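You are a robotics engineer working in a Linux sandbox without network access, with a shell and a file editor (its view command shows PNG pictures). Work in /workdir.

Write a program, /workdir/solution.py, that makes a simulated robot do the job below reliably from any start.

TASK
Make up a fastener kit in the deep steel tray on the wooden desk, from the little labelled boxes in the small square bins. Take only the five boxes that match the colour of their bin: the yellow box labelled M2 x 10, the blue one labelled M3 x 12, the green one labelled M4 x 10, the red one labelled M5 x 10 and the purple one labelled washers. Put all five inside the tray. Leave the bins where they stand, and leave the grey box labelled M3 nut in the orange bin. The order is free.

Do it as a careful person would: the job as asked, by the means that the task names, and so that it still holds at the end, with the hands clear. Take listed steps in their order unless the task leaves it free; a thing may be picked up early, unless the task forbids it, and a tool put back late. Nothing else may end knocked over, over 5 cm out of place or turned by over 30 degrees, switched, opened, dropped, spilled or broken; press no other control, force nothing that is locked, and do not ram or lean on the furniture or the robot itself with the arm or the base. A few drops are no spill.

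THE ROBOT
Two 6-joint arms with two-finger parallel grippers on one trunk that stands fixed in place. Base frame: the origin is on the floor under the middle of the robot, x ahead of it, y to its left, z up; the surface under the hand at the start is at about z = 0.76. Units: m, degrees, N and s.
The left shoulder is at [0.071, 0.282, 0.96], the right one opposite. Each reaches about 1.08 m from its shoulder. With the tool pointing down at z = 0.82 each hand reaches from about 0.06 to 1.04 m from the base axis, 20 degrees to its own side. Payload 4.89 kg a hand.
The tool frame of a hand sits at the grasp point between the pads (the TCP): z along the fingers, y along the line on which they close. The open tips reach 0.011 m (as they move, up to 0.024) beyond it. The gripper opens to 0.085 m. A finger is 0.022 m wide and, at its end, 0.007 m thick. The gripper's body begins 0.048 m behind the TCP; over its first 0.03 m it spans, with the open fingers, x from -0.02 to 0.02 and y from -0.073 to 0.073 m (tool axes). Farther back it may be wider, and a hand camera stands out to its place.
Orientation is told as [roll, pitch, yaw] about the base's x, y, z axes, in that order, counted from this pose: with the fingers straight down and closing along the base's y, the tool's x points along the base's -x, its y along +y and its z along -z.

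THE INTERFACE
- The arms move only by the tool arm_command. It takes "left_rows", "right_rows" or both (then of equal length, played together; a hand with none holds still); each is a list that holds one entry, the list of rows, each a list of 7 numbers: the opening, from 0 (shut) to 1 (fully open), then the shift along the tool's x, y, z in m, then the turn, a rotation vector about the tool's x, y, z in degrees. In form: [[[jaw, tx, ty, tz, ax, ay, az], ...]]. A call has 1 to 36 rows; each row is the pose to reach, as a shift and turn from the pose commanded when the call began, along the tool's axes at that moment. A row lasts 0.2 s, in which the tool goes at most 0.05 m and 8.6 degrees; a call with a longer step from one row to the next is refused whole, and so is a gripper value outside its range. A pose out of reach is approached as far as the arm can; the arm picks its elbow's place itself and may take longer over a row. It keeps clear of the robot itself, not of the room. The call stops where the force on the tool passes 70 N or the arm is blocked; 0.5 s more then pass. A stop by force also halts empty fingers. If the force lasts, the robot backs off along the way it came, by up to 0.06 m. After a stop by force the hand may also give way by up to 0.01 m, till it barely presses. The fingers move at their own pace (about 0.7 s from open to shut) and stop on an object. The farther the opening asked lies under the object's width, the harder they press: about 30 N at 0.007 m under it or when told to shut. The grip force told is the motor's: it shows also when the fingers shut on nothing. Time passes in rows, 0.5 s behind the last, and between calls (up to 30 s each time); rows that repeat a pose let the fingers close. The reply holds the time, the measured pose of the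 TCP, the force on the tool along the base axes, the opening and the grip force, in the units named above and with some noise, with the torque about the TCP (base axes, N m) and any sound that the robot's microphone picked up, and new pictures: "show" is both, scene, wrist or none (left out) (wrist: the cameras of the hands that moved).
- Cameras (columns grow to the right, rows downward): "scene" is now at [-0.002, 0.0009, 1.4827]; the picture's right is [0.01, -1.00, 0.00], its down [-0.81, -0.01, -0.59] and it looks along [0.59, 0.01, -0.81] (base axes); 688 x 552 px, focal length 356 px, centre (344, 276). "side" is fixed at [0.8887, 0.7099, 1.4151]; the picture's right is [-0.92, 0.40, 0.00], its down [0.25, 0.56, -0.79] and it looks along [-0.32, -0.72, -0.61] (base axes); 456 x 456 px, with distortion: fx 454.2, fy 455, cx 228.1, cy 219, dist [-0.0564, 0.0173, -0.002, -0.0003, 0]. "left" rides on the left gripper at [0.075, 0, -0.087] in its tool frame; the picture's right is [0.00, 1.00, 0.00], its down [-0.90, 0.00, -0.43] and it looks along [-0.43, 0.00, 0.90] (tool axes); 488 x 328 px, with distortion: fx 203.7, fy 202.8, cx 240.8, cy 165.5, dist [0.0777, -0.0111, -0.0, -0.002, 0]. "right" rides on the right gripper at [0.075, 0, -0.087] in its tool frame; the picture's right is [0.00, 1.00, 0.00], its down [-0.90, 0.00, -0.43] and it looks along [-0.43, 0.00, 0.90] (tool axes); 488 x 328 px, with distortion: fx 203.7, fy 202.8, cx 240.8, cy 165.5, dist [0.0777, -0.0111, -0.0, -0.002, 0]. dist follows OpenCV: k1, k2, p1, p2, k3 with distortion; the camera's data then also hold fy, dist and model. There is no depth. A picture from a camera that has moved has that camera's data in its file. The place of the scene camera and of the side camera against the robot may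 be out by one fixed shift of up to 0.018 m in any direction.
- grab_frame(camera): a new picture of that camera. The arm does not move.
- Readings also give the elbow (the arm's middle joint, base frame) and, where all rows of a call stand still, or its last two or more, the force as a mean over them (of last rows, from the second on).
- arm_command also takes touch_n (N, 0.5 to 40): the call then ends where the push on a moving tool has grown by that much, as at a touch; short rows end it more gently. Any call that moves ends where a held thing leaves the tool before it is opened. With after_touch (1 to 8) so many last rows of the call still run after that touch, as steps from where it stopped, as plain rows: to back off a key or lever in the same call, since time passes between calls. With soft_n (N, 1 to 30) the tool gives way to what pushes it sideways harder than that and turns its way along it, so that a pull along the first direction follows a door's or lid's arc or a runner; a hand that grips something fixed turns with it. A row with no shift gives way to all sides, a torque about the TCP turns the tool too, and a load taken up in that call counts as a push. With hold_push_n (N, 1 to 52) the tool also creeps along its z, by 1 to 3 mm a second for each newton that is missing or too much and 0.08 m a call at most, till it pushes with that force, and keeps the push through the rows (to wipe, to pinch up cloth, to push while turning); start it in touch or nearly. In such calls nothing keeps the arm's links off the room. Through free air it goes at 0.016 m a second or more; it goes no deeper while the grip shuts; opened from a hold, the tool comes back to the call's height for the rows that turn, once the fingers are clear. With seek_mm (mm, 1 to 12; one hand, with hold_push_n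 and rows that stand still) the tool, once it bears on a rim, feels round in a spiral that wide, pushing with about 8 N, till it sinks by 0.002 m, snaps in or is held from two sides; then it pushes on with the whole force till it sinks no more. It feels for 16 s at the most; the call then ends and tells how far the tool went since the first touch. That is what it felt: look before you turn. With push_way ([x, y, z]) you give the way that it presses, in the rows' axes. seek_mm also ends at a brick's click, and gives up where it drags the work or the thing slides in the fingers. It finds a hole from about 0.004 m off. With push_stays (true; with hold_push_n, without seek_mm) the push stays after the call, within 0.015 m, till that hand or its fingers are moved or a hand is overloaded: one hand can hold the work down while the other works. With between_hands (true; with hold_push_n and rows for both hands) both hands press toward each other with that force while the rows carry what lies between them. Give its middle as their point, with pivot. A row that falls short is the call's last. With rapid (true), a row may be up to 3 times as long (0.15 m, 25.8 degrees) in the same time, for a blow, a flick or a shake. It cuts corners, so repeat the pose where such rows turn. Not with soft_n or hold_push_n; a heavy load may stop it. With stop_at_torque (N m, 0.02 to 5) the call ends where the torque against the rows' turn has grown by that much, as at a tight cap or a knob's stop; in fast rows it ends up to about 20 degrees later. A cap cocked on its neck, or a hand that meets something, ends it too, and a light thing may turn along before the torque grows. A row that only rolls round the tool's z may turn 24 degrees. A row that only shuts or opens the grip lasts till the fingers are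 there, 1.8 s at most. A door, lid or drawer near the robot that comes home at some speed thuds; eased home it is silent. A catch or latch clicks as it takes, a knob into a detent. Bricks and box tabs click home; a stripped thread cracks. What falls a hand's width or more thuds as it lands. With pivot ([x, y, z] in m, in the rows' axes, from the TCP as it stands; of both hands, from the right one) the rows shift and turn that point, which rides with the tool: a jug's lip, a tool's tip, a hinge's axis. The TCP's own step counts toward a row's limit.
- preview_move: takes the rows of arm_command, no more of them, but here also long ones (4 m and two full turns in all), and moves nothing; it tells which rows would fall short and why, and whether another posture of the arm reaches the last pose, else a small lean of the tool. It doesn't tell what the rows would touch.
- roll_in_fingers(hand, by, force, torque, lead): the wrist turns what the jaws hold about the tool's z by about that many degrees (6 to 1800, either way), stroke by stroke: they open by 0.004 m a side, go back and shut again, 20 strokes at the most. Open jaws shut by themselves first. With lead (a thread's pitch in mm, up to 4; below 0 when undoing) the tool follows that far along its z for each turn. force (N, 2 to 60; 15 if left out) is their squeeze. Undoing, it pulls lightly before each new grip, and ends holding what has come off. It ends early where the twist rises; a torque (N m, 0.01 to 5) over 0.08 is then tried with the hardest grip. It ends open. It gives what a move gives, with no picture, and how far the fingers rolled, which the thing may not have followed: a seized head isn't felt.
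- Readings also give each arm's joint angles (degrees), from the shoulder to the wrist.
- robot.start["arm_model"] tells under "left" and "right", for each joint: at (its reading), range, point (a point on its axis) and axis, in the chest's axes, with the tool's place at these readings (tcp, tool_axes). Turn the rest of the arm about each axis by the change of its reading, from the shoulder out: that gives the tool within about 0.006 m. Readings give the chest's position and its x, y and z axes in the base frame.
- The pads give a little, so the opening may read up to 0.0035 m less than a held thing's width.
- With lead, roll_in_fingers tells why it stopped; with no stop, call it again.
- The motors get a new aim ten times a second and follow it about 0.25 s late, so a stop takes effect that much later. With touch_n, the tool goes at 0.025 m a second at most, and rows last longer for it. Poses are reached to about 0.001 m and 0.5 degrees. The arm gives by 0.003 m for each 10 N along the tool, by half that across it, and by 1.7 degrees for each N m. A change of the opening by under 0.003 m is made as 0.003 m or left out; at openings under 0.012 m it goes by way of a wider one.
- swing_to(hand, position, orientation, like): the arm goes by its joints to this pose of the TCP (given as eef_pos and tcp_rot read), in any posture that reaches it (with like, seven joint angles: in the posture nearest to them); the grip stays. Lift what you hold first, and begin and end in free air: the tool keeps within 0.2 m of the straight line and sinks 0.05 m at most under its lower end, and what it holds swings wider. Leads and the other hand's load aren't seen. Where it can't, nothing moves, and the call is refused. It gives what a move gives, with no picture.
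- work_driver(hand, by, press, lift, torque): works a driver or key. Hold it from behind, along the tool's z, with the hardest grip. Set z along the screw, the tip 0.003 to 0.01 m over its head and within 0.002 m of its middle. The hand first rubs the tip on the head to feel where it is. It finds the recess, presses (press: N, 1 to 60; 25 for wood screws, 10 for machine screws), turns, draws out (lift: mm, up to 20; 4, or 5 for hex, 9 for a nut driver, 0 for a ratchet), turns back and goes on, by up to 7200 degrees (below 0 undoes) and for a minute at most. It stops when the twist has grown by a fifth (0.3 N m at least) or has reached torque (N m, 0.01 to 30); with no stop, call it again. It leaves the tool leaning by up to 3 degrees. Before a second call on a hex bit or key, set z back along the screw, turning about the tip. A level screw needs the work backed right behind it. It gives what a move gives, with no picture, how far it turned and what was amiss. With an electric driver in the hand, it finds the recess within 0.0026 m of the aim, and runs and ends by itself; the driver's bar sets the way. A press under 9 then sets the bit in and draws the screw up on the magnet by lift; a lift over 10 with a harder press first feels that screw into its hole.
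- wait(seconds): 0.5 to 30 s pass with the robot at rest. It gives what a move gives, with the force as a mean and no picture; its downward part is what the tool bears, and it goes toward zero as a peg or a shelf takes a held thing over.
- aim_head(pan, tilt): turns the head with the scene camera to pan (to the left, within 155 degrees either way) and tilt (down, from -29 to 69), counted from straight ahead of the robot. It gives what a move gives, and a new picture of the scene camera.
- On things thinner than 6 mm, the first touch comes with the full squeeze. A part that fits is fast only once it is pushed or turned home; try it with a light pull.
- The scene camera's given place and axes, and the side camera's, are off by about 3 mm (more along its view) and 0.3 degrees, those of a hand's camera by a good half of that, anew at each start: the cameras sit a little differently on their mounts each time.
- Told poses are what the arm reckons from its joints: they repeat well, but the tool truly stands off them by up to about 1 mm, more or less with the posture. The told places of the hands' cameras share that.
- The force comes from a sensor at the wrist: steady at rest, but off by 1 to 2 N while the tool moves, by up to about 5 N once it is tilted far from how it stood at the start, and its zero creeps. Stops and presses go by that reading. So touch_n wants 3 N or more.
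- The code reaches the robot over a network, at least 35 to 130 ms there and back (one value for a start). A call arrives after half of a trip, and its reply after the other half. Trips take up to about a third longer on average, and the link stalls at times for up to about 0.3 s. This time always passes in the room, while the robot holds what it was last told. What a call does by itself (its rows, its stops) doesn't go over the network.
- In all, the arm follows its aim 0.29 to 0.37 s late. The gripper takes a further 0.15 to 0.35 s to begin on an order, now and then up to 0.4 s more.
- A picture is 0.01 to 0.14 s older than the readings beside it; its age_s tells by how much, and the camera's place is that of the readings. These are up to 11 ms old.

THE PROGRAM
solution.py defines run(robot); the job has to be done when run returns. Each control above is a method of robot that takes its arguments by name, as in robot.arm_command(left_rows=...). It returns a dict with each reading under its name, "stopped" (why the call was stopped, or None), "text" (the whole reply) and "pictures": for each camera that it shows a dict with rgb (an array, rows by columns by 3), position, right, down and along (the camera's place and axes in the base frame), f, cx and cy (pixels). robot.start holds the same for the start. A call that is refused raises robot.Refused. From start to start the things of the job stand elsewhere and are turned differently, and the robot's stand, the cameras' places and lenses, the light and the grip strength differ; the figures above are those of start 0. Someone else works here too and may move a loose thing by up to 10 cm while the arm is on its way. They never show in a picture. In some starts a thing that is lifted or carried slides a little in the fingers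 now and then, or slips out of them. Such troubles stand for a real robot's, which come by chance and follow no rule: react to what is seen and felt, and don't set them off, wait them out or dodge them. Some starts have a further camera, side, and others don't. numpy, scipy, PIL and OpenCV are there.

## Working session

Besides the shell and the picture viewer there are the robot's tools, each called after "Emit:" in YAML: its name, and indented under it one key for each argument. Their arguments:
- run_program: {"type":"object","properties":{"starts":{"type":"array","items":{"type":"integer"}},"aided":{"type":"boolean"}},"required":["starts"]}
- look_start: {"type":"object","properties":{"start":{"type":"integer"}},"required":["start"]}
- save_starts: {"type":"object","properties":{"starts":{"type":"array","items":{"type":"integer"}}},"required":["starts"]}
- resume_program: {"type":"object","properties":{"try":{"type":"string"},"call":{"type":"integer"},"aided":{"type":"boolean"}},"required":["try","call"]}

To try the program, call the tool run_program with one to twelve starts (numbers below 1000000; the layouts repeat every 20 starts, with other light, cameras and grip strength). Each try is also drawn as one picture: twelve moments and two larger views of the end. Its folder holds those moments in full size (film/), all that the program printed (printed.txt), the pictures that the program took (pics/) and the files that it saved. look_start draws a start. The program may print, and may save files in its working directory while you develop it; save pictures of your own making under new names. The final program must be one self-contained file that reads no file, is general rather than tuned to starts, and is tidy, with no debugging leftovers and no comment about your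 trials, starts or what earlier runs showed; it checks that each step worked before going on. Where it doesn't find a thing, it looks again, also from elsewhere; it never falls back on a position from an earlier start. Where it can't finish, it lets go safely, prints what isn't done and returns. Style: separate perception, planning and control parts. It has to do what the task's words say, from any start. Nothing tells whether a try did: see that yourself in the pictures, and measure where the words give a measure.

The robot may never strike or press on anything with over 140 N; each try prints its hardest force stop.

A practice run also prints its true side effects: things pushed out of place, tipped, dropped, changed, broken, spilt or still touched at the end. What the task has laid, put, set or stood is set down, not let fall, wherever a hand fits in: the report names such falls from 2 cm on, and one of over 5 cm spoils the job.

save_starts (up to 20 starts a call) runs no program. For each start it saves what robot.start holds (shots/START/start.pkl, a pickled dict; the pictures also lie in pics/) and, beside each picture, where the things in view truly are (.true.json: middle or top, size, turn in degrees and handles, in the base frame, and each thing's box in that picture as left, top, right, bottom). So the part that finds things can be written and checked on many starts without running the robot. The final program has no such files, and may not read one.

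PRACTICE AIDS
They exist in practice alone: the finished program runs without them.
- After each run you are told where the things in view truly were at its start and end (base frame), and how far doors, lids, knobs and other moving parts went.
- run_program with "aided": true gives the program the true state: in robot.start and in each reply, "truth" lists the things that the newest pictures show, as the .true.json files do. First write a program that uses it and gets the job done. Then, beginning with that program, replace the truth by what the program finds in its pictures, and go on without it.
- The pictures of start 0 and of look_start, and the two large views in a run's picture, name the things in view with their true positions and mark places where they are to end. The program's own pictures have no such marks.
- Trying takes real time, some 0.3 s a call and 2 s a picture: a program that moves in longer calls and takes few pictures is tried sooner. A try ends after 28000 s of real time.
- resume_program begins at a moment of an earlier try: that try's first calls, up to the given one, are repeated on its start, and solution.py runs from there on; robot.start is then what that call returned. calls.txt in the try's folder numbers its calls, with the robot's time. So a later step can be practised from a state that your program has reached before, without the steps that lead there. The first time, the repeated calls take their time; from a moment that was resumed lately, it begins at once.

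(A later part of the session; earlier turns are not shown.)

```bash
cd /workdir; sed -n 1,420p src/b_perc.py
```

```text
# ---------------------------------------------------------------------------------------------
# Perception
# ---------------------------------------------------------------------------------------------

SURE_SCORE = 0.55  # of a box seen from close by
FAINT_SCORE = 0.35
STANCES = {"foot": (0, 0), "lid": (180, 0), "side": (90, 0), "end": (0, 90)}  # roll and pitch


class View:
    """A picture with its camera model. Layers of it are NaN wherever the room is hidden."""

    def __init__(self, picture, camera_shift=0.0):
        self.rgb = np.asarray(picture["rgb"], np.float32) / 255
        self.origin = np.asarray(picture["position"], float) + camera_shift
        self.axes = np.array([picture["right"], picture["down"], picture["along"]], float)
        self.focal = np.array([picture["f"], picture.get("fy", picture["f"])])
        self.middle = np.array([picture["cx"], picture["cy"]]) - 0.5
        self.dist = np.asarray(picture.get("dist", np.zeros(5)), float)
        self.hidden = np.zeros(self.rgb.shape[:2], bool)

    def project(self, points):
        x, y, depth = np.moveaxis((points - self.origin) @ self.axes.T, -1, 0)
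        depth = np.maximum(depth, 1e-3)
        x, y = x / depth, y / depth
        k1, k2, p1, p2, k3 = self.dist
        r2 = np.minimum(x * x + y * y, 3.0)
        gain = 1 + r2 * (k1 + r2 * (k2 + r2 * k3))
        skew = np.clip(2 * (p1 * y + p2 * x), -0.1, 0.1)
        bent = np.stack([x * (gain + skew) + p2 * r2, y * (gain + skew) + p1 * r2], -1)
        return bent * self.focal + self.middle

    def silhouette(self, points):
        hull = cv2.convexHull(np.clip(self.project(points), -5000, 5000).astype(np.int32))
        mask = np.zeros(self.hidden.shape, np.uint8)
        return cv2.fillConvexPoly(mask, hull, 1).astype(bool)

    def hide(self, points):
        self.hidden |= self.silhouette(points)

    def hide_all_but(self, points):
        self.hidden |= ~self.silhouette(points)

    def sample(self, layer, points):
        """A layer's values where these points (rows by columns by 3) show."""
        pixels = self.project(points).astype(np.float32)
        return cv2.remap(layer, pixels, None, cv2.INTER_LINEAR, borderValue=(np.nan,) * 4)

    def _layer(self, values):
        values = values.astype(np.float32)
        values[self.hidden] = np.nan
        return values

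    def colours(self):
        return self._layer(self.rgb)

    def tint(self, colour):
        """The saturation of what has this colour's hue."""
        hue, saturation, value = cv2.split(cv2.cvtColor(self.rgb, cv2.COLOR_RGB2HSV))
        middle, spread = HUES[colour]
        off = np.abs(wrap(hue - middle)) - spread
        return self._layer(saturation * np.clip(1 - off / 6, 0, 1) * np.clip(value / 0.2, 0, 1))

    def paleness(self):
        return self._layer(self.rgb.min(-1))

    def warmth(self):
        """High on wood, near zero on steel."""
        excess = (self.rgb[..., 0] - self.rgb[..., 2]) / (self.rgb.max(-1) + 0.05)
        return self._layer(np.clip(excess, 0, 0.35))


def hand_shapes(opening):
    """Convex parts that together enclose the gripper, as points in the tool frame."""
    inner = opening / 2 - 0.001
    tip = np.interp(opening, [0.04, 0.06, FULL_OPENING], [0.025, 0.021, 0.013])
    finger = grid((-0.0125, 0.0125), (inner, inner + 0.014), (-0.03, tip))
    links = [(inner, -0.015), (inner + 0.034, -0.022), (0.075, -0.055), (0.075, -0.08),
             (0.0, -0.08), (0.0, -0.045)]
    linkage = np.array([(x, y, z) for x in (-0.018, 0.018) for y, z in links])
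    return [part * (1, side, 1) for part in (finger, linkage) for side in (1, -1)]


def seen_mean(values, least=0.5):
    """The mean over the last axis of what is in sight; NaN where too little of it is."""
    seen = np.isfinite(values)
    count = seen.sum(-1)
    mean = np.where(seen, values, 0).sum(-1) / np.maximum(count, 1)
    return np.where(count >= least * values.shape[-1], mean, np.nan)


def soft_mean(values, scale):
    """The mean over the last axis, in which no value counts for more than 1 and none hidden."""
    return np.nan_to_num(np.tanh(values / scale)).mean(-1)


def greyness(colours):
    saturation = 1 - colours.min(-1) / (colours.max(-1) + 0.02)
    return np.nan_to_num(np.clip((0.6 - saturation) / 0.35, 0, 1))


def best_pose(score, poses):
    chunks = np.array_split(poses, 1 + len(poses) // 8000)
    scores = np.nan_to_num(np.concatenate([score(chunk) for chunk in chunks]), nan=-1.0)
    return poses[np.argmax(scores)], float(scores.max())


def climb(score, pose, steps, halvings=3):
    """Pattern search for the best pose nearby, in those coordinates that have a step."""
    moves = grid(*[(0.0, -step, step) if step else (0.0,) for step in steps])
    value = -1.0
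    for _ in range(40):
        better, value = best_pose(score, pose + moves)
        if np.array_equal(better, pose):
            if halvings == 0:
                break
            moves, halvings = moves / 2, halvings - 1
        pose = better
    return pose, value


def outline(half, count, corner, grown=0.0):
    """Points along the four sides of a rectangle, short of its corners and moved outward."""
    along = np.linspace(-1, 1, count)
    x, y = half
    sides = [np.c_[np.full(count, s * (x + grown)), along * (y - corner)] for s in (1, -1)]
    sides += [np.c_[along * (x - corner), np.full(count, s * (y + grown))] for s in (1, -1)]
    return np.vstack(sides)


@dataclass
class Face:
    """A rectangle of a model, level and at the model's origin unless said otherwise."""
    half: np.ndarray
    corner: float = 0.002
    middle: np.ndarray = (0.0, 0.0, 0.0)
    axes: np.ndarray = ((1.0, 0.0, 0.0), (0.0, 1.0, 0.0), (0.0, 0.0, 1.0))  # the last points out

    def sample(self, view, layer, poses, points):
        return view.sample(layer, place(poses, self.middle + at_height(points, 0.0) @ self.axes))

    def step(self, view, layer, poses, band, count):
        """By how much a layer is higher just inside the outline than just outside it."""
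        inside, outside = (outline(self.half, count, self.corner, grown) for grown in (-band, band))
        return self.sample(view, layer, poses, inside) - self.sample(view, layer, poses, outside)

    def shown_area(self, view, poses):
        middle, out = place(poses, [self.middle, self.middle + self.axes[2]]).swapaxes(0, 1)
        facing = ((out - middle) * (view.origin - middle)).sum(-1) / distance(view.origin, middle)
        return np.maximum(facing, 0) * self.half.prod()


class BoxView:
    """Scores poses of the faces of one box in one view.

    Its lid shows a pale label in a frame of the box's colour; its other faces are blank.
    """

    LID = Face(BOX_SIZE[:2] / 2)
    FRAME_POINTS = outline((LID.half + LABEL_HALF) / 2, 5, 0.006)
    LABEL_POINTS = grid(span(0.016, 0.008), (-0.005, 0.0, 0.005))

    def __init__(self, view, colour):
        self.view = view
        self.tint = view.tint(colour)
        self.paleness = view.paleness()
        self.colours = view.colours()

    def label_places(self, near, radius, z, step=0.002, count=4):
        """The likeliest places of a label: pale gaps in the lid's colour."""
        side = len(span(radius + 0.03, step))
        plane = at_height(near + square(radius + 0.03, step), z).reshape(side, side, 3)
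        tint = self.view.sample(self.tint, plane)
        disc = cv2.getStructuringElement(cv2.MORPH_ELLIPSE, (15, 15))
        gaps = cv2.morphologyEx(np.nan_to_num(tint), cv2.MORPH_BLACKHAT, disc) * np.isfinite(tint)
        gaps = cv2.GaussianBlur(gaps * np.nan_to_num(self.view.sample(self.paleness, plane)),
                                (0, 0), 3)
        peaks = np.argwhere((gaps == cv2.dilate(gaps, disc)) & (gaps > 0.01))
        return [plane[i, j] for i, j in sorted(peaks, key=lambda p: -gaps[p[0], p[1]])[:count]]

    def lid_likeness(self, poses):
        """How much a label stands out from a frame all round it."""
        frame_tint, label_tint, frame_paleness, label_paleness = (
            self.LID.sample(self.view, layer, poses, points)
            for layer in (self.tint, self.paleness)
            for points in (self.FRAME_POINTS, self.LABEL_POINTS))
        sides = np.sort(seen_mean(frame_tint.reshape(len(poses), 4, -1)), -1)
        framed = sides[:, :3] @ (0.4, 0.4, 0.2) - seen_mean(label_tint)
        return np.minimum(framed, 2 * (seen_mean(label_paleness) - seen_mean(frame_paleness)))

    def lid_coverage(self, poses):
        """How much of the colour in sight lies on the frame, rather than beside it."""
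        points = grid(span(0.031, 0.002), span(0.024, 0.002))
        on_frame = (np.all(np.abs(points) < self.LID.half, -1)
                    & np.any(np.abs(points) > LABEL_HALF, -1))
        tint = np.nan_to_num(self.LID.sample(self.view, self.tint, poses, points))
        return np.clip(tint / 0.15 - 1, 0, 1) @ np.where(on_frame, 1, -1) / on_frame.sum()

    def lid_score(self, poses, band=0.0012, count=8, face=LID):
        """How well the outlines of the lid and its label lie on the picture's edges."""
        label = replace(face, half=LABEL_HALF)
        paler, tinted = (label.step(self.view, layer, poses, band, count)
                         for layer in (self.paleness, self.tint))
        return (0.3 * soft_mean(paler, 0.3) + 0.3 * soft_mean(-tinted, 0.3)
                + 0.4 * self._rim_score(poses, band, count, face))

    def blank_score(self, poses, band, count, face):
        """How well a face has an outline, and is evenly grey within it."""
        inside = face.sample(self.view, self.colours, poses,
                             grid(*[(-h, 0, h) for h in face.half - 0.004]))
        mean = seen_mean(inside.transpose(0, 2, 1))
        uneven = np.nan_to_num(seen_mean(distance(inside, mean[:, None])))
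        blank = greyness(mean) / (1 + (uneven / 0.12) ** 2)
        return self._rim_score(poses, band, count, face) * (0.2 + 0.8 * blank)

    def _rim_score(self, poses, band, count, face):
        change = face.step(self.view, self.colours, poses, band, count)
        return soft_mean(np.linalg.norm(change, axis=-1), 0.25)

    def edge_tint(self, poses, face):
        """How much of the box's colour is along the two best sides of the lid's edge."""
        tint = face.sample(self.view, self.tint, poses, outline(face.half, 4, 0.005, -0.0003))
        return np.sort(soft_mean(tint.reshape(len(poses), 4, -1), 0.3))[:, 2:].mean(-1)


def find_box(view, colour, near, radius, foot=FLOOR_Z, least=0.4):
    """The box of this colour standing upright within the radius of a place, or None."""
    seen = BoxView(view, colour)

    def rough_score(poses):
        return seen.lid_likeness(poses) + seen.lid_score(poses, 0.0025)

    around = grid(span(0.009, 0.003), span(0.009, 0.003), [0], span(90, 10)[1:], [0], [0])
    boxes = []
    for label in seen.label_places(near, radius, foot + BOX_SIZE[2]):
        pose, _ = best_pose(rough_score, around + np.r_[label, 0, 0, 0])
        pose, _ = climb(rough_score, pose, (0.002, 0.002, 0, 4, 0, 0), 1)
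        if seen.lid_likeness(pose[None])[0] > 0.12 and distance(pose[:2], near) < radius:
            pose, score = climb(seen.lid_score, pose, (0.001, 0.001, 0, 2, 0, 0))
            if score > least:
                boxes.append(thing_under(pose, BOX_SIZE, score))
    return max(boxes, key=lambda box: box.score, default=None)


def find_lid_among(view, colour, places, yaw):
    """Which of these places the middle of a level lid's top is at, or None if it isn't clear."""
    seen = BoxView(view, colour)
    pose, score = best_pose(lambda p: seen.lid_coverage(p) + seen.lid_score(p),
                            poses_at(places, yaw))
    return pose[:3] if score > 0.2 else None


class BoxModel:
    """Scores poses of a whole box against several views. Its stance is the face it lies on."""

    def __init__(self, box_views, stance):
        self.box_views = box_views
        self.stance = stance
        self.turn = Rotation.from_euler("xy", STANCES[stance], degrees=True).as_matrix()
        self.size = (np.abs(self.turn) @ BOX_SIZE).round(4)
        self.lid = self._face(BOX_SIZE, 0.0, 2, 1)
        self.lid_edge = self._face(BOX_SIZE, -LID_THICKNESS / 2, 2, 1)
        self.faces = [self.lid] + [self._face(BODY_SIZE, -LID_THICKNESS / 2, axis, sign) for
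                                   axis, sign in ((2, -1), (0, 1), (0, -1), (1, 1), (1, -1))]

    def _face(self, block_size, block_z, axis, sign):
        order = [other for other in range(3) if other != axis] + [axis]
        axes = np.eye(3)[order] * [[1], [1], [sign]]
        middle = axes[2] * block_size[axis] / 2 + (0, 0, block_z)
        return Face(block_size[order[:2]] / 2, 0.004, self.turn @ middle, axes @ self.turn.T)

    def score(self, poses, band=0.001, count=6, faces=None):
        """Each face counts by how large it shows. A box is level unless it clearly isn't."""
        total = 0.0
        for seen in self.box_views:
            weighted, area = 0.0, 1e-12
            for face in faces or self.faces:
                shown = face.shown_area(seen.view, poses)
                if shown.any():
                    face_score = seen.lid_score if face is self.lid else seen.blank_score
                    weighted += shown * face_score(poses, band, count, face)
                    area += shown
            total += 0.8 * weighted / area + 0.2 * seen.edge_tint(poses, self.lid_edge)
        tilt = np.linalg.norm(poses[:, 4:], axis=1)
        return total / len(self.box_views) - 0.005 * np.minimum(tilt, 12)

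    def _grey_places(self, places, z):
        patches = at_height(places[:, None] + corners((0.004, 0.005)), z)
        grey = [greyness(seen_mean(seen.view.sample(seen.colours, patches).transpose(0, 2, 1)))
                for seen in self.box_views]
        return places[np.mean(grey, axis=0) > 0.4]

    def seeds(self, places, feet, leans, others):
        """The few likeliest poses over these places, unlike each other and beside other boxes."""
        top_face = max(self.faces, key=lambda face: face.axes[2, 2])
        yaws = range(-90, 90, 12) if self.stance in ("foot", "lid") else range(-180, 180, 12)
        found = []
        for foot, lean in itertools.product(feet, leans):
            z = foot - place(np.r_[0, 0, 0, 0, lean], corners(self.size / 2))[0, :, 2].min()
            middles = at_height(self._grey_places(places, z + self.size[2] / 2), z)
            middles = middles[apart_from(middles, others)]
            for yaw in yaws if len(middles) else ():
                poses = poses_at(middles, yaw, lean)
                likely = np.argsort(-self.score(poses, 0.003, 3, [top_face]))[:6]
                found.append(best_pose(lambda p: self.score(p, 0.0025), poses[likely]))
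        unlike = []
        for pose, _ in sorted(found, key=lambda seed: -seed[1]):
            if all(distance(pose[:3], other[:3]) > 0.012
                   or np.abs(wrap(pose[3:] - other[3:])).max() > 30 for other in unlike):
                unlike.append(pose)
        return unlike[:3]

    def fit_roughly(self, pose):
        pose, _ = climb(lambda p: self.score(p, 0.0025), pose, (0.002, 0.002, 0.004, 5, 0, 0), 1)
        return climb(self.score, pose, (0.001, 0.001, 0.002, 2, 0, 0), 0)

    def fit(self, pose):
        pose, _ = climb(lambda p: self.score(p, 0.002), pose, (0.002, 0.002, 0.003, 4, 8, 8), 1)
        pose, score = climb(self.score, pose, (0.0006, 0.0006, 0.001, 1.5, 3, 3), 1)
        return Thing(pose[:3], wrap(pose[3], 180), self.size, score,
                     tilt=float(np.linalg.norm(pose[4:])), lid_up=self.stance == "foot")


def apart_from(middles, boxes):
    return np.all([np.ones(middles.shape[:-1], bool)]
                  + [distance(middles, box.centre) > 0.016 for box in boxes], axis=0)


def in_orange_bin(view, box):
    """Whether a box stands on the floor between orange walls, as the nut box does."""
    walls = at_height(box.to_base(outline((0.033, 0.033), 12, 0.0)), BIN_RIM_Z - 0.02)
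    orange = np.nan_to_num(view.sample(view.tint("orange"), walls[None])) > 0.75
    return box.foot < FLOOR_Z + 0.012 and orange.mean() > 0.3


def find_fallen_boxes(views, colour, near, radius, others):
    """Where a box of this colour may lie, in any pose, the likeliest first."""
    box_views = [BoxView(view, colour) for view in views]
    models = [BoxModel(box_views, stance) for stance in STANCES]
    places = near + square(radius, 0.004 if radius < 0.05 else 0.006)
    level = ((FLOOR_Z, FLOOR_Z + 0.02), [(0, 0)])
    leaning = ((FLOOR_Z,), [(0, 40), (0, -40), (40, 0), (-40, 0)])
    perched = ((BIN_RIM_Z, TRAY_RIM_Z), [(0, 0)])
    boxes = []
    for feet, leans in (level, leaning, perched):
        fits = [(*model.fit_roughly(seed), model) for model in models
                for seed in model.seeds(places, feet, leans, others)]
        for pose, _, model in sorted(fits, key=lambda fit: -fit[1])[:4]:
            box = model.fit(pose)
            if (box.foot > DESK_Z - 0.008 and apart_from(box.centre, others)
                    and not in_orange_bin(views[-1], box)):
                boxes.append(box)
        if any(box.score > SURE_SCORE for box in boxes):
            break
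    return sorted(boxes, key=lambda box: -box.score)


def find_tray(view, near, radius):
    """The tray within the radius of a place, by its grey rim against the wood, or None."""
    warmth, colours = view.warmth(), view.colours()
    rim = Face(TRAY_SIZE[:2] / 2, corner=0.014)

    def likeness(poses, band=0.007):
        cooler = -rim.step(view, warmth, poses, band, 6)
        sides = np.sort(np.nan_to_num(seen_mean(cooler.reshape(len(poses), 4, -1), 0.3)), -1)
        return sides @ (0.2, 0.4, 0.2, 0.2) / 0.35

    def sharpness(poses, band=0.0015):
        change = np.linalg.norm(rim.step(view, colours, poses, band, 24), axis=-1)
        return (0.7 * soft_mean(-rim.step(view, warmth, poses, band, 24), 0.2)
                + 0.3 * soft_mean(change, 0.3))

    places = near + square(radius, 0.01)
    inside = at_height(places[:, None] + corners((0.03, 0.03)), TRAY_RIM_Z)
    middles = at_height(places[seen_mean(view.sample(warmth, inside), 0.25) < 0.25], TRAY_RIM_Z)
    if not len(middles):
        return None
    matches = [best_pose(likeness, poses_at(middles, yaw)) for yaw in range(-90, 90, 9)]
    fits = []
    for pose, _ in sorted(matches, key=lambda match: -match[1])[:8]:
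        pose, _ = climb(lambda p: likeness(p, 0.004), pose, (0.004, 0.004, 0, 3, 0, 0), 1)
        pose, _ = climb(lambda p: sharpness(p, 0.003), pose, (0.002, 0.002, 0, 2, 0, 0), 1)
        fits.append(climb(sharpness, pose, (0.001, 0.001, 0, 1, 0, 0)))
    pose, score = max(fits, key=lambda fit: fit[1])
    return thing_under(pose, TRAY_SIZE, score) if score > 0.3 else None


def find_bin(view, colour, near, radius):
    """The bin of this colour within the radius of a place, or None."""
    tint, colours = view.tint(colour), view.colours()
    outer = Face(BIN_SIZE[:2] / 2, corner=0.008)
    inner = replace(outer, half=outer.half - BIN_WALL)
    rim = outline(outer.half - BIN_WALL / 2, 8, 0.006)

    def likeness(poses, band=0.003):
        tinted = seen_mean(np.minimum(outer.sample(view, tint, poses, rim) / 0.3, 1), 0.4)
        # Each wall's outline is its rim or its foot, whichever is farther out in the picture.
        outlined = np.fmax(*(outer.step(view, tint, poses - (0, 0, depth, 0, 0, 0), band, 8)
                             for depth in (0, BIN_SIZE[2])))
        darker = -inner.step(view, colours, poses, band, 8).mean(-1)
        return tinted * (soft_mean(outlined, 0.4) + soft_mean(darker, 0.2)) / 2

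    places = near + square(radius, 0.005)
    patches = at_height(places[:, None] + square(0.045, 0.0075), BIN_RIM_Z - 0.01)
    filled = soft_mean(view.sample(tint, patches), 0.3)
    if filled.max() < 0.25:
        return None
    around = grid(span(0.024, 0.003), span(0.024, 0.003), [0], span(45, 5)[1:], [0], [0])
    pose, _ = best_pose(likeness, around + np.r_[places[np.argmax(filled)], BIN_RIM_Z, 0, 0, 0])
    pose, score = climb(lambda p: likeness(p, 0.0018), pose, (0.002, 0.002, 0, 2, 0, 0), 2)
    return thing_under(pose, BIN_SIZE, score) if score > 0.45 else None


def camera_shift(sightings):
    """How far a hand's camera sits off its told place, in the tool frame, or None.

    Each sighting is (tool axes, told camera place, lid as found) of one and the same lid. The
    shift is the one that makes them agree.
    """
```

```bash
cd /workdir; sed -n 420,440p src/b_perc.py; cat src/c_plan.py src/d_ctl.py
```

```text
    """
    rows, found = [], []
    for axes, origin, lid in sightings:
        slope = (lid - origin)[:2] / (lid - origin)[2]
        rows.append(np.c_[np.eye(2), -np.c_[np.eye(2), -slope] @ axes])
        found.append(lid[:2])
    small = np.c_[np.zeros((3, 2)), 0.1 * np.eye(3)]
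    rows, found = np.vstack(rows + [small]), np.concatenate(found + [np.zeros(3)])
    solution = np.linalg.lstsq(rows, found, rcond=None)[0]
    agreed = np.abs(rows @ solution - found).max() < 0.0015 and np.abs(solution[2:]).max() < 0.008
    return solution[2:] if agreed else None


# ---------------------------------------------------------------------------------------------
# Planning
# ---------------------------------------------------------------------------------------------

WALL_PLAY = 0.0035  # left between a stowed box and the tray's walls
FINGERTIP_RANGE = np.array([0.054, 0.030])  # in the tray, with the fingers shut on a lid
STEEPEST_GRIP = 22  # a box that leans more is first drawn away from what it leans on


@dataclass
class Arm:
    """What an arm can reach with the tool pointing down."""
    side: str
    sign: int

    @property
    def pivot(self):
        return np.array([0.06, 0.42 * self.sign])

    @staticmethod
    def reach(z):
        return 0.101 + np.sqrt(0.817 ** 2 - (z - 0.72) ** 2)

    def reaches(self, xy, z):
        return distance(xy, self.pivot) <= self.reach(z)

    def nearest_reached(self, xy, z):
        out = np.asarray(xy) - self.pivot
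        return self.pivot + out * min(1.0, self.reach(z) / np.linalg.norm(out))

    def yaws(self, yaw, period):
        """The wrist's yaws that equal this one but for the period, the handiest first."""
        options = wrap(yaw, period) + period * np.arange(-2, 3)
        return sorted(options[np.abs(options) <= 135], key=lambda y: abs(y - 60 * self.sign))


ARMS = (Arm("left", 1), Arm("right", -1))


@dataclass
class Slide:
    """How to slide a box by its top: the fingertips' way over the desk, and the tool's yaw."""
    arm: Arm
    box: Thing
    way: np.ndarray
    yaw: float


def walls(container, thickness):
    return [Thing(np.r_[side.to_base((0, sign * (side.half[1] - thickness / 2))), side.centre[2]],
                  side.yaw, np.array([side.size[0], thickness, side.size[2]]))
            for side in (container, container.crosswise()) for sign in (1, -1)]


def finger_marks(xy, yaw, opening, tip_z):
    """Two blocks that stand for whatever the fingertips met there."""
    _, half_width, thickness = FINGER_PROFILE[0]
    aside = turn_2d(yaw) @ (0, (opening + thickness) / 2)
    return [Thing(np.r_[xy + sign * aside, tip_z], yaw, np.array([half_width, 0.002, 0.0]))
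            for sign in (1, -1)]


def gap(places, yaw, half, other):
    """The gap between a rectangle at each place and another thing; below 0 where they overlap."""
    axes = np.hstack([turn_2d(yaw), turn_2d(other.yaw)])
    extent = (np.asarray(half) @ np.abs(turn_2d(yaw).T @ axes)
              + other.half @ np.abs(turn_2d(other.yaw).T @ axes))
    return (np.abs((places - other.xy) @ axes) - extent).max(-1)


def room(places, yaw, half, z, obstacles):
    """The least gap between a rectangle at each place and the things that rise above z."""
    return np.min([np.ones(np.shape(places)[:-1])]
                  + [gap(places, yaw, half, other) for other in obstacles if other.top > z], axis=0)


def room_for_box(places, box, obstacles):
    return room(places, box.yaw, box.half, box.foot + 0.005, obstacles)


def room_for_hand(places, yaw, opening, tip_z, obstacles):
    return np.min([room(places, yaw, (half_width, opening / 2 + thickness), tip_z + up, obstacles)
                   for up, half_width, thickness in FINGER_PROFILE], axis=0)


def room_for_grip(places, box, obstacles, play=GRIP_PLAY):
    """For the fingers standing open across the box's second axis, with the box at each place."""
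    return room_for_hand(places, box.yaw, box.size[1] + play, box.foot + 0.005, obstacles)


def grips(box):
    """The box, with its second axis along each way in which it is narrow enough to grip."""
    return [way for way in (box, box.crosswise()) if way.size[1] <= BOX_SIZE[1]]


def bears(box, other):
    return other.foot > box.top - 0.012 and gap(box.xy, box.yaw, box.half, other) < -0.004


def at_rest(box, floor_z):
    """A box that was seen nearly level and nearly on the floor is taken to be just so."""
    resting = box.tilt < 12 and abs(box.foot - floor_z) < 0.007
    return box.put(box.xy, floor_z, box.yaw) if resting else box


def plan_grip(box, obstacles):
    """The box as it will be between the shut fingers and their opening before, or None."""
    best, best_merit = None, -np.inf
    plays = (GRIP_PLAY,) if box.upright else (GRIP_PLAY, 1.5 * GRIP_PLAY, 2 * GRIP_PLAY)
    for way, play, aside in itertools.product(grips(box), plays, span(0.0015, 0.0005)):
        xy = way.to_base((0, aside))
        free = room_for_grip(xy, way, obstacles, play)
        merit = min(free, 0.003) + 0.25 * play - 0.5 * abs(aside)
        if box.tilt < STEEPEST_GRIP and free > 0.0008 and merit > best_merit:
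            best, best_merit = (way.put(xy, way.foot, way.yaw), way.size[1] + play), merit
    return best


def plan_nudge(box, obstacles, arm, front_x):
    """The shortest slide that gives the fingers room round a box, or None."""
    moves = square(0.06, 0.0015)
    lengths = np.linalg.norm(moves, axis=1)
    ends = box.xy + moves
    routes = box.xy + moves[:, None] * np.linspace(0, 1, 9)[:, None]
    clear = np.all([np.ones(len(moves), bool)]
                   + [room_for_box(routes, box, [other]).min(-1)
                      > min(room_for_box(box.xy, box, [other]), 0) - 0.0015
                      for other in obstacles], axis=0)
    usable = (clear & arm.reaches(ends, HOVER_Z) & (ends[:, 0] >= min(front_x, box.xy[0]))
              & (lengths > (0.002 if box.tilt < STEEPEST_GRIP else 0.015)))
    free = np.max([room_for_grip(ends, way, obstacles) for way in grips(box)], axis=0)
    merit = np.where(usable & (free > 0), np.minimum(free, 0.007) - 0.05 * lengths, -np.inf)
    if not np.isfinite(merit.max()):
        return None
    route = routes[np.argmax(merit)]

    # Near a wall the fingertips press beside the middle of the top.
    offsets = box.to_base(square(1.0, 0.125) * box.half) - box.xy
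    best, best_merit = None, -np.inf
    for yaw in arm.yaws(box.yaw, 90):
        free = room_for_hand(route + offsets[:, None], yaw, 0.0, box.top, obstacles).min(-1)
        merit = np.minimum(free, 0.003) - 0.1 * np.linalg.norm(offsets, axis=1)
        merit[free < 0.001] = -np.inf
        if merit.max() > best_merit:
            way = route[[0, -1]] + offsets[np.argmax(merit)]
            best, best_merit = Slide(arm, box, way, yaw), merit.max()
    return best


def plan_set_down(tray, packed, load, arm, stacked=False):
    """The held box at the roomiest place: on the tray's floor, or else on another box."""
    places = tray.to_base(grid(span(0.06, 0.002), span(0.036, 0.002)))
    obstacles = packed + walls(tray, TRAY_WALL)
    foot = FLOOR_Z + stacked * BOX_SIZE[2]
    usable = arm.reaches(places, CARRY_Z)
    if stacked:
        # A box stands firm where each quarter of its foot rests on another box.
        quarters = places[:, None] + corners((0.009, 0.009)) @ turn_2d(tray.yaw).T
        usable &= np.any([np.zeros(quarters.shape[:2], bool)]
                         + [box.covers(quarters, -0.002) for box in packed
                            if abs(box.top - foot) < 0.002], axis=0).all(-1)
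    best, best_merit = None, -np.inf
    for rank, yaw in enumerate(arm.yaws(tray.yaw, 90)):
        box = load.put(tray.xy, foot, yaw)
        free = np.minimum(room_for_box(places, box, obstacles),
                          room_for_grip(places, box, obstacles))
        merit = np.minimum(free, 0.012) - 0.02 * distance(places, tray.xy) - 0.0003 * rank
        merit[~usable | (free < 0.0015)] = -np.inf
        if merit.max() > best_merit:
            best, best_merit = box.put(places[np.argmax(merit)], foot, yaw), merit.max()
    return best


def corner_routes(tray, box, others):
    """The clear routes of a box into a free corner, each with its least gap, in tray axes."""
    start = tray.to_local(box.xy)
    corner = TRAY_INNER_HALF - np.abs(turn_2d(box.yaw - tray.yaw)) @ box.half - WALL_PLAY
    if np.all(np.abs(start) > corner - 0.003):
        return
    for u, v in corners(corner):
        for vias in ([], [(start[0], v)], [(u, start[1])], [(0, start[1]), (0, v)]):
            route = np.array([start, *vias, (u, v)])
            places = tray.to_base(np.vstack(np.linspace(route[:-1], route[1:], 25, axis=1)))
            gaps = [gap(places, box.yaw, box.half, other) for other in others]
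            if all(g.min() > min(g[0], 0) - 0.0015 and g[-1] > -0.0015 for g in gaps):
                yield route, min([0.002] + [g.min() for g in gaps])


def sight_line(tray, box, yaw):
    """How well the hand's camera sees past the tray's wall to the lid under its fingertips."""
    past_rim = box.xy + 0.05 * tool_axes(yaw)[:2, 0]
    inside = (TRAY_INNER_HALF - np.abs(tray.to_local(past_rim))).min()
    lengthwise = abs(wrap(yaw - box.yaw, 180)) < 45
    return min(inside, 0.0) + 0.001 * lengthwise


def plan_stowing(tray, packed, movable, arm):
    """The next slide that clears the middle of the tray, by this arm if it can; else None."""
    best, best_merit = None, -np.inf
    for box in movable:
        others = [other for other in packed if other is not box]
        if box.foot > FLOOR_Z + 0.008 or any(bears(box, other) for other in others):
            continue
        taller = [other for other in others if other.top > box.top + 0.002]
        for (route, free), (worker, idle) in itertools.product(corner_routes(tray, box, others),
                                                               (ARMS, ARMS[::-1])):
            # Near a wall the fingertips press beside the middle of the lid.
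            beyond = route - np.clip(route, -FINGERTIP_RANGE, FINGERTIP_RANGE)
            offset = -beyond[0] - np.where(beyond[0] == 0, beyond[-1], 0)
            way = tray.to_base(np.clip(route + offset, -FINGERTIP_RANGE, FINGERTIP_RANGE))
            yaw = max(worker.yaws(tray.yaw, 90), key=lambda y: sight_line(tray, box, y))
            if not (worker.reaches(way[0], HOVER_Z) and worker.reaches(way, TRAY_RIM_Z).all()
                    and room_for_hand(way, yaw, 0.0, box.top, taller).min() > 0):
                continue
            # Corners that the other arm reaches badly are taken first.
            merit = (100 * free + (worker is arm) + distance(way[-1], idle.pivot)
                     - 0.5 * distance(route[1:], route[:-1]).sum())
            if merit > best_merit:
                best, best_merit = Slide(worker, box, way, yaw), merit
    return best


# ---------------------------------------------------------------------------------------------
# Control
# ---------------------------------------------------------------------------------------------

SLIDE_PRESS_N = 4


class Setback(Exception):
    """A step didn't work; the job goes on from a new look."""


class Slipped(Setback):
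    """The box has left the fingers."""


class Hand:
    """One arm with its gripper and camera. The tool always points straight down."""

    def __init__(self, robot, arm):
        self.robot = robot
        self.arm = arm
        self.reply = robot.start
        self.opening = FULL_OPENING
        self.load = None  # the held box, as it stood when it was taken
        self.camera_shift = None  # till it has been measured

    def _reading(self, name):
        return self.reply[f"{self.arm.side}_{name}"]

    @property
    def position(self):
        return np.array(self._reading("eef_pos"))

    @property
    def xy(self):
        return self.position[:2]

    @property
    def z(self):
        return self.position[2]

    @property
    def yaw(self):
        return self._reading("tcp_rot")[2]

    @property
    def axes(self):
        roll, pitch, yaw = self._reading("tcp_rot")
        return tool_axes(yaw, roll, pitch)

    @property
    def width(self):
        return self._reading("width")

    def _command(self, xy, z, yaw, step=0.045, dwell=0, **options):
        """One call along a straight line. Tells why it was stopped on the way, or None."""
        axes, turn = self.axes, yaw - self.yaw
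        shift = axes.T @ (np.r_[xy, z] - self.position)
        count = int(np.ceil(max(np.linalg.norm(shift) / step, abs(turn) / 8, 1)))
        rows = []
        for part in np.arange(1, count + 1) / count:
            rotation = Rotation.from_matrix(axes.T @ tool_axes(self.yaw + turn * part))
            rows.append([float(self.opening / FULL_OPENING), *(shift * part).tolist(),
                         *rotation.as_rotvec(degrees=True).tolist()])
        rows = (rows + [rows[-1]] * dwell)[:36]
        try:
            self.reply = self.robot.arm_command(**{f"{self.arm.side}_rows": [rows]}, **options)
        except self.robot.Refused as refusal:
            raise Setback(f"a move was refused: {refusal}") from refusal
        stopped = self.reply["stopped"]
        if self.load is not None and ("left the tool" in (stopped or "")
                                      or self.width < self.load.size[1] - 0.01):
            self.load = None
            raise Slipped("a box slipped out of the fingers")
        return stopped

    def move(self, xy, z, yaw, dwell=0):
        """Goes through free air to a pose, and checks that it got there."""
        for _ in range(3):
            stopped = self._command(xy, z, yaw, dwell=dwell)
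            if stopped:
                raise Setback(f"the {self.arm.side} arm was {stopped}")
            if distance(self.position, np.r_[xy, z]) < 0.002 and abs(self.yaw - yaw) < 1.5:
                return
        raise Setback(f"the {self.arm.side} arm did not reach its aim")

    def rise(self):
        """Up, till the fingers and what they hold are clear of the things below."""
        clear_z = HOVER_Z if self.load is None else CARRY_Z
        # At the end of its reach the hand has to draw back as it rises, but not within the tray.
        levels = [clear_z] if self.arm.reaches(self.xy, clear_z) else [TRAY_RIM_Z + 0.01, clear_z]
        for z in levels:
            if self.z < z - 0.002:
                self.move(self.arm.nearest_reached(self.xy, z), z, self.yaw)

    def travel(self, xy, z, yaw, opening=None):
        """Over the things to a place, or as near to it as the arm reaches."""
        self.rise()
        if opening is not None:
            self.opening = opening
        self.move(self.arm.nearest_reached(xy, z), z, yaw, dwell=1)

    def park(self):
        spot = np.array([0.58, 0.40 * self.arm.sign])
        if distance(self.position, np.r_[spot, PARK_Z]) > 0.01:
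            self.travel(spot, PARK_Z, 0.0)

    def set_opening(self, opening):
        self.opening = opening
        self._command(self.xy, self.z, self.yaw, dwell=2)

    def grip(self, box):
        """Shuts the fingers. Tells whether they hold something as wide as the box."""
        opening = self.opening
        self.set_opening(0.0)
        if -0.007 < self.width - box.size[1] < 0.002:
            self.load = box
        else:
            self.set_opening(opening)
        return self.load is not None

    def release(self):
        opening, self.load = self.load.size[1] + GRIP_PLAY, None
        self.set_opening(opening)

    def feel_down(self, xy, z, force):
        """Slowly down to a height, or till it touches something."""
        self._command(xy, z, self.yaw, step=0.02, touch_n=force)

    def press_along(self, way):
        """Keeps a light press on what the fingertips touch and draws it along a way."""
        for xy in way:
            stopped = self._command(xy, self.z, self.yaw, step=0.008, dwell=1,
                                    hold_push_n=SLIDE_PRESS_N)
            if stopped:
                raise Setback(f"a slide was {stopped}")

    def look(self, past_load=True):
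        """A new picture. The gripper is masked in it, and with past_load also the held box."""
        picture = self.robot.grab_frame(camera=self.arm.side)["pictures"][self.arm.side]
        view = View(picture, 0.0 if self.camera_shift is None else self.axes @ self.camera_shift)
        shapes = hand_shapes(self.width)
        if past_load and self.load is not None:
            x, y = self.load.half + 0.002
            shapes.append(grid((-x, x), (-y, y),
                               (GRIP_HEIGHT - self.load.size[2], GRIP_HEIGHT + 0.012)))
        for shape in shapes:
            view.hide(self.position + shape @ self.axes.T)
        return view
```

```bash
cd /workdir; cat -n src/e_job.py
```

```text
     1	
     2	# ---------------------------------------------------------------------------------------------
     3	# The job
     4	# ---------------------------------------------------------------------------------------------
     5	
     6	WORK_AREA = (np.array([0.70, 0.0]), 0.55)  # middle and radius of what the arms reach on the desk
     7	SEARCH_SPOTS = grid([0.74], span(0.4, 0.2))  # together they show the work area
     8	MOVED_RADIUS = 0.12  # how far a thing may be from where it was last seen
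     9	MOST_STEPS, MOST_TRIES, MOST_SLIDES, MOST_SEARCHES = 70, 12, 5, 2
    10	
    11	
    12	@dataclass(eq=False)
    13	class Item:
    14	    """One of the five boxes, and how far the work on it has got."""
    15	    colour: str
    16	    box: Thing = None  # as it was last seen or put
    17	    unsure: bool = True  # it has to be looked for before anything is done with it
    18	    fallen: bool = False  # it has slipped, and has not been set down since
    19	    snags: tuple = ()  # what the fingers have met beside it
    20	    tries: int = 0
    21	    slides: int = 0
    22	    failed_searches: int = 0
    23	
    24	
    25	class Desk:
    26	    """What is known of the things on the desk, and the ways of looking at them."""
    27	
    28	    def __init__(self, robot):
    29	        self.robot = robot
    30	        self.hands = {arm.side: Hand(robot, arm) for arm in ARMS}
    31	        self.hand = None  # the one that is out over the desk
    32	        self.items = [Item(colour) for colour in COLOURS]
    33	        self.tray = None
    34	        self.bins = {}
    35	
    36	    def use(self, arm):
    37	        hand = self.hands[arm.side]
    38	        if self.hand not in (None, hand):
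    39	            self.hand.park()
    40	        self.hand = hand
    41	        return hand
    42	
    43	    def use_at(self, xy):
    44	        return self.use(min(ARMS, key=lambda arm: distance(xy, arm.pivot)))
    45	
    46	    def lying(self):
    47	        """The items whose boxes lie somewhere, as far as is known."""
    48	        return [item for item in self.items if item.box is not None]
    49	
    50	    def in_tray(self):
    51	        if self.tray is None:
    52	            return []
    53	        return [item for item in self.lying() if self.tray.covers(item.box.xy)]
    54	
    55	    def obstacles_for(self, item):
    56	        bin_walls = [wall for bin_ in self.bins.values() for wall in walls(bin_, BIN_WALL)]
    57	        boxes = [other.box for other in self.in_tray() if other is not item]
    58	        return bin_walls + walls(self.tray, TRAY_WALL) + boxes + list(item.snags)
    59	
    60	    def overviews(self):
    61	        """Pictures of the desk, each from somewhere else."""
    62	        for hand in self.hands.values():
    63	            hand.park()
    64	        yield View(self.robot.grab_frame(camera="scene")["pictures"]["scene"])
    65	        for (y, yaw), arm in itertools.product(((0.22, 0), (0.04, 90), (0.36, -90)), ARMS):
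    66	            hand = self.use(arm)
    67	            hand.travel((0.72, y * arm.sign), PARK_Z, yaw * arm.sign)
    68	            yield hand.look()
    69	        self.hand.park()
    70	        for pan in (25, -25, 0):
    71	            yield View(self.robot.aim_head(pan=pan, tilt=50)["pictures"]["scene"])
    72	
    73	    def survey(self):
    74	        """Finds the tray and the boxes roughly."""
    75	        for view in self.overviews():
    76	            self.tray = self.tray or find_tray(view, *WORK_AREA)
    77	            for item in self.items:
    78	                if item.box is None:
    79	                    item.box = find_box(view, item.colour, *WORK_AREA, least=0.3)
    80	                    item.unsure = item.box is None
    81	            if self.tray is not None and len(self.lying()) == len(self.items):
    82	                return
    83	
    84	    def across_tray(self):
    85	        """The yaw at which the fingers close along the tray, with the camera over its side."""
    86	        return self.hand.arm.yaws(self.tray.yaw + 90, 180)[0]
    87	
    88	    def look_at_tray(self):
    89	        """Finds the tray anew from right above, and gives that picture."""
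    90	        for _ in range(3):
    91	            yaw, before = self.across_tray(), self.tray
    92	            self.hand.travel(before.xy - 0.045 * tool_axes(yaw)[:2, 0], TRAY_LOOK_Z, yaw)
    93	            view = self.hand.look()
    94	            self.tray = find_tray(view, before.xy, MOVED_RADIUS)
    95	            if self.tray is None:
    96	                raise Setback("the tray is not where it was")
    97	            if (distance(self.tray.xy, before.xy) < 0.015
    98	                    and abs(wrap(self.tray.yaw - before.yaw, 180)) < 15):
    99	                return view
   100	        raise Setback("the tray could not be measured")
   101	
   102	    def inspect_tray(self):
   103	        """Finds the tray anew, and the upright boxes that should be in it."""
   104	        inside = self.in_tray()
   105	        view = self.look_at_tray()
   106	        view.hide_all_but(at_height(self.tray.to_base(corners(self.tray.half)), TRAY_RIM_Z))
   107	        for item in inside:
   108	            covered = any(bears(item.box, other.box) for other in inside)
   109	            if item.box.upright and not (covered or item.unsure):
   110	                box = find_box(view, item.colour, self.tray.xy, 0.09, item.box.foot)
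   111	                item.box, item.unsure = box or item.box, box is None
   112	
   113	    def note_bins(self, view, xy):
   114	        for colour in COLOURS:
   115	            bin_ = find_bin(view, colour, xy, 0.09)
   116	            if bin_ is not None:
   117	                self.bins[colour] = bin_
   118	
   119	    def calibrate(self, item):
   120	        """Finds how the hand's camera sits, from views of an upright box from different sides."""
   121	        hand, box = self.hand, item.box
   122	        yaw = hand.arm.yaws(box.yaw, 180)[0]
   123	        yaw = yaw if abs(yaw) > 45 else 90.0 * hand.arm.sign
   124	        opposite = yaw - np.copysign(180, yaw)
   125	        sightings = []
   126	        for turn, aside in ((opposite, 0.0), (yaw, 0.08), (yaw, -0.08), (yaw, 0.0)):
   127	            hand.travel(box.xy + aside * tool_axes(turn)[:2, 1], CLOSE_LOOK_Z, turn)
   128	            view = hand.look()
   129	            seen = find_box(view, item.colour, box.xy, 0.04, box.foot)
   130	            if seen is None:
   131	                return
   132	            sightings.append((hand.axes, view.origin, np.r_[seen.xy, seen.top]))
   133	        hand.camera_shift = camera_shift(sightings)
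   134	
   135	    def hover_over(self, item):
   136	        """Brings a hand right over an upright box, and measures it and the bins about it."""
   137	        hand = self.use_at(item.box.xy)
   138	        for attempt in range(6):
   139	            box = item.box
   140	            hand.travel(box.xy, HOVER_Z if attempt else TRAY_LOOK_Z, hand.arm.yaws(box.yaw, 180)[0])
   141	            view = hand.look()
   142	            seen = find_box(view, item.colour, box.xy, MOVED_RADIUS, box.foot)
   143	            if seen is None:
   144	                break
   145	            item.box = seen
   146	            if hand.camera_shift is None and attempt < 2:
   147	                self.calibrate(item)
   148	            elif attempt and distance(seen.xy, box.xy) < 0.008:
   149	                self.note_bins(view, seen.xy)
   150	                return
   151	        item.unsure = True
   152	        raise Setback(f"the {item.colour} box is not where it was")
   153	
   154	    def look_around(self, xy, z):
   155	        """Pictures of a place from both sides and from the middle, clear of the tray's walls."""
   156	        hand = self.use_at(xy)
   157	        yaw = 90.0 * hand.arm.sign
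   158	        if self.tray.covers(xy):
   159	            xy, yaw = self.tray.xy, self.across_tray()
   160	        views = []
   161	        for aside in (-0.06, 0.06, 0.0):
   162	            hand.travel(xy + tool_axes(yaw)[:2, :2] @ (-0.03, aside), z, yaw)
   163	            views.append(hand.look())
   164	        return views
   165	
   166	    def candidates(self, item, xy, z, radius):
   167	        views = self.look_around(xy, z)
   168	        others = [other.box for other in self.lying() if other is not item and not other.unsure]
   169	        return find_fallen_boxes(views, item.colour, xy, radius, others), views[-1]
   170	
   171	    def examine(self, item, xy):
   172	        """The box in any pose close to a place, or None."""
   173	        boxes, view = self.candidates(item, xy, CLOSE_LOOK_Z, 0.03)
   174	        if not boxes or boxes[0].score < FAINT_SCORE:
   175	            return None
   176	        self.note_bins(view, boxes[0].xy)
   177	        contained = any(thing.covers(boxes[0].xy) for thing in (self.tray, *self.bins.values()))
   178	        return at_rest(boxes[0], FLOOR_Z if contained else DESK_Z)
   179	
   180	    def likely_places(self, item):
   181	        """Where the box was last, and then what looks like it farther and farther away."""
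   182	        spots = list(SEARCH_SPOTS)
   183	        if item.box is not None:
   184	            yield item.box.xy
   185	            spots = [item.box.xy] + sorted(spots, key=lambda spot: distance(spot, item.box.xy))
   186	        for spot in spots:
   187	            boxes, _ = self.candidates(item, spot, WIDE_LOOK_Z, 0.16)
   188	            for rank, box in enumerate(boxes):
   189	                if box.score > FAINT_SCORE and apart_from(box.centre, boxes[:rank]):
   190	                    yield box.xy
   191	
   192	    def locate(self, item):
   193	        """Searches for a box in any pose. A faint likeness will do where it was expected."""
   194	        found = []
   195	        for xy in self.likely_places(item):
   196	            box = self.examine(item, xy)
   197	            if box is not None:
   198	                expected = item.box is not None and distance(box.centre, item.box.centre) < 0.008
   199	                if box.score > SURE_SCORE or expected:
   200	                    found = [box]
   201	                    break
   202	                if self.tray.covers(box.xy):
   203	                    found.append(box)
   204	        item.unsure = not found
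   205	        item.failed_searches = 0 if found else item.failed_searches + 1
   206	        if not found:
   207	            raise Setback(f"the {item.colour} box was not found")
   208	        item.box = max(found, key=lambda box: box.score)
   209	
   210	    def measure(self, item):
   211	        """A close and fresh look at a box that is about to be handled."""
   212	        if item.box.upright:
   213	            self.hover_over(item)
   214	            return
   215	        hand = self.use_at(item.box.xy)
   216	        marks = [other for other in self.lying() if other.box.upright and not other.unsure]
   217	        if hand.camera_shift is None and marks:
   218	            self.calibrate(min(marks, key=lambda other: distance(other.box.xy, hand.arm.pivot)))
   219	        self.locate(item)
   220	
   221	
   222	class Job:
   223	    """Decides on the next step and carries it out."""
   224	
   225	    def __init__(self, robot):
   226	        self.desk = Desk(robot)
   227	        self.carried = None
   228	        self.tray_touched = False
   229	
   230	    def undone(self):
   231	        inside = self.desk.in_tray()
   232	        return [item for item in self.desk.items
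   233	                if item not in inside or item.unsure or item.fallen]
   234	
   235	    def do(self):
   236	        for _ in range(MOST_STEPS):
   237	            try:
   238	                self.free_hand()
   239	                if not self.step():
   240	                    break
   241	            except Setback as setback:
   242	                self.take_note(setback)
   243	        for _ in range(3):
   244	            try:
   245	                self.free_hand()
   246	                for hand in self.desk.hands.values():
   247	                    hand.park()
   248	                break
   249	            except Setback as setback:
   250	                self.take_note(setback)
   251	
   252	    def take_note(self, setback):
   253	        print(f"Trying again: {setback}.")
   254	        if isinstance(setback, Slipped):
   255	            item, hand, self.carried = self.carried, self.desk.hand, None
   256	            item.box = Thing(np.r_[hand.xy, DESK_Z], hand.yaw, BOX_SIZE)
   257	            item.unsure = item.fallen = True
   258	
   259	    def step(self):
   260	        """One look, slide or box. Tells whether anything was left to do."""
   261	        desk = self.desk
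   262	        if desk.tray is None:
   263	            desk.survey()
   264	            if desk.tray is None:
   265	                return False
   266	        if self.tray_touched:
   267	            desk.inspect_tray()
   268	            self.tray_touched = False
   269	        for item in desk.items:
   270	            if item.unsure and item.failed_searches < MOST_SEARCHES:
   271	                desk.locate(item)
   272	        waiting = [item for item in self.undone() if not item.unsure and item.tries < MOST_TRIES]
   273	        if not waiting:
   274	            return False
   275	        item = min(waiting, key=self.turn_of)
   276	        slide = self.next_stowing() if item not in desk.in_tray() or item.tries % 4 == 3 else None
   277	        if slide is not None:
   278	            self.stow(slide)
   279	        else:
   280	            self.fetch(item)
   281	        return True
   282	
   283	    def turn_of(self, item):
   284	        """What is in the way goes first, what can't be stowed upright last; else left to right."""
   285	        desk = self.desk
   286	        in_the_way = item.fallen and (item in desk.in_tray() or any(
   287	            distance(item.box.xy, other.box.xy) < 0.05 for other in desk.lying() if other is not item))
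   288	        return item.tries // 4, not in_the_way, not item.box.lid_up, item.box.xy @ (0.7, -1)
   289	
   290	    def next_stowing(self):
   291	        inside = self.desk.in_tray()
   292	        movable = [item.box for item in inside
   293	                   if item not in self.undone() and item.slides < MOST_SLIDES]
   294	        if not movable:
   295	            return None
   296	        return plan_stowing(self.desk.tray, [item.box for item in inside], movable,
   297	                            self.desk.hand.arm)
   298	
   299	    def stow(self, slide):
   300	        item = next(item for item in self.desk.items if item.box is slide.box)
   301	        item.slides += 1
   302	        self.slide(item, slide)
   303	
   304	    def fetch(self, item):
   305	        """Takes a box to the tray, or else slides it to where the fingers fit round it."""
   306	        desk = self.desk
   307	        item.tries += 1
   308	        desk.measure(item)
   309	        obstacles = desk.obstacles_for(item)
   310	        grip = plan_grip(item.box, obstacles)
   311	        if grip is not None:
   312	            self.pick_up(item, *grip)
   313	            self.put_in_tray(item)
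   314	            return
   315	        front_x = min(thing.xy[0] for thing in (desk.tray, *desk.bins.values()))
   316	        nudge = plan_nudge(item.box, obstacles, desk.hand.arm, front_x)
   317	        item.snags = ()
   318	        if nudge is None:
   319	            raise Setback(f"the fingers have no room at the {item.colour} box")
   320	        self.slide(item, nudge)
   321	
   322	    def pick_up(self, item, box, opening):
   323	        hand = self.desk.hand
   324	        yaw = min(hand.arm.yaws(box.yaw, 180), key=lambda yaw: abs(yaw - hand.yaw))
   325	        hand.travel(box.xy, HOVER_Z, yaw, opening)
   326	        if item.box.upright:
   327	            hand.move(box.xy, max(box.top, BIN_RIM_Z) + TIP_LENGTH + 0.008, yaw, dwell=1)
   328	            seen = find_box(hand.look(), item.colour, box.xy, MOVED_RADIUS, box.foot)
   329	            if seen is None or distance(seen.xy, item.box.xy) > 0.002:
   330	                raise Setback(f"the {item.colour} box has moved")
   331	        grip_z = box.foot + GRIP_HEIGHT
   332	        hand.feel_down(box.xy, grip_z, 5)
   333	        if hand.z > grip_z + 0.006:
   334	            item.unsure = True
   335	            item.snags = finger_marks(box.xy, yaw, opening, hand.z - TIP_LENGTH)
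   336	            raise Setback(f"the fingers met something beside the {item.colour} box")
   337	        if not hand.grip(box.put(hand.xy, box.foot, hand.yaw)):
   338	            item.unsure = True
   339	            raise Setback(f"the grip on the {item.colour} box failed")
   340	        self.carried, item.box, item.snags = item, None, ()
   341	        hand.rise()
   342	
   343	    def put_in_tray(self, item):
   344	        desk, hand = self.desk, self.desk.hand
   345	        for _ in range(3):
   346	            desk.inspect_tray()
   347	            packed = [other.box for other in desk.in_tray()]
   348	            target = plan_set_down(desk.tray, packed, hand.load, hand.arm)
   349	            if target is None and self.next_stowing() is None:
   350	                target = plan_set_down(desk.tray, packed, hand.load, hand.arm, stacked=True)
   351	            if target is None:
   352	                break
   353	            self.tray_touched = True
   354	            if self.lower(item, target):
   355	                self.let_go(target)
   356	                return
   357	        raise Setback(f"there was no room for the {item.colour} box")
   358	
   359	    def lower(self, item, target):
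   360	        """Lowers the held box till it stands. Tells whether that is on what was expected."""
   361	        hand = self.desk.hand
   362	        hand.travel(target.xy, CARRY_Z, target.yaw)
   363	        grip_z = target.foot + GRIP_HEIGHT
   364	        hand.feel_down(target.xy, grip_z - 0.005, 4)
   365	        high = hand.z - grip_z
   366	        if high > 0.02:
   367	            return False
   368	        if high < 0.006 or not target.upright:
   369	            return True
   370	        # Either the box has slid down in the fingers, or something is in the way.
   371	        heights = target.top + np.arange(-0.006, high + 0.003, 0.0005)
   372	        lid = find_lid_among(hand.look(past_load=False), item.colour,
   373	                             np.array([(*hand.xy, z) for z in heights]), hand.yaw)
   374	        return lid is None or lid[2] < target.top + 0.006
   375	
   376	    def let_go(self, box):
   377	        item, self.carried = self.carried, None
   378	        item.box, item.fallen, item.unsure = box, False, not box.upright
   379	        self.desk.hand.release()
   380	        self.desk.hand.rise()
   381	
   382	    def slide(self, item, slide):
   383	        hand, box = self.desk.use(slide.arm), item.box
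   384	        in_tray = item in self.desk.in_tray()
   385	        self.tray_touched = self.tray_touched or in_tray
   386	        item.unsure = not box.upright
   387	        hand.travel(slide.way[0], HOVER_Z, slide.yaw, 0.0)
   388	        touch_z, leeway = box.top + TIP_LENGTH, 0.004 if box.upright else 0.014
   389	        hand.feel_down(slide.way[0], touch_z - leeway - 0.002, 3)
   390	        if abs(hand.z - touch_z) > leeway:
   391	            raise Setback(f"the fingertips did not meet the {item.colour} box")
   392	        if in_tray and box.upright:
   393	            places = at_height(box.xy + square(0.024, 0.001), box.top)
   394	            lid = find_lid_among(hand.look(), item.colour, places, box.yaw)
   395	            if lid is None or distance(lid[:2], box.xy) > 0.004:
   396	                raise Setback(f"the {item.colour} box has moved")
   397	        hand.press_along(slide.way)
   398	        item.box = replace(box, centre=box.centre + np.r_[slide.way[-1] - slide.way[0], 0])
   399	        hand.rise()
   400	
   401	    def free_hand(self):
   402	        """Leaves the working hand empty and clear; a held box goes back where it came from."""
   403	        hand = self.desk.hand
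   404	        if hand is not None and hand.load is not None:
   405	            box = hand.load
   406	            hand.travel(box.xy, CARRY_Z, box.yaw)
   407	            hand.feel_down(box.xy, box.foot + GRIP_HEIGHT - 0.005, 4)
   408	            self.let_go(box)
   409	
   410	    def report(self):
   411	        if self.desk.tray is None:
   412	            print("Not done: the tray was not found.")
   413	            return
   414	        for item in self.undone():
   415	            if item in self.desk.in_tray() and not item.unsure:
   416	                print(f"Not done: the {item.colour} box fell into the tray and was not set down.")
   417	            else:
   418	                print(f"Not done: the {item.colour} box was not seen in the tray.")
   419	        if not self.undone():
   420	            print("All five boxes are in the tray.")
   421	
   422	
   423	def run(robot):
   424	    job = Job(robot)
   425	    job.do()
   426	    job.report()
```

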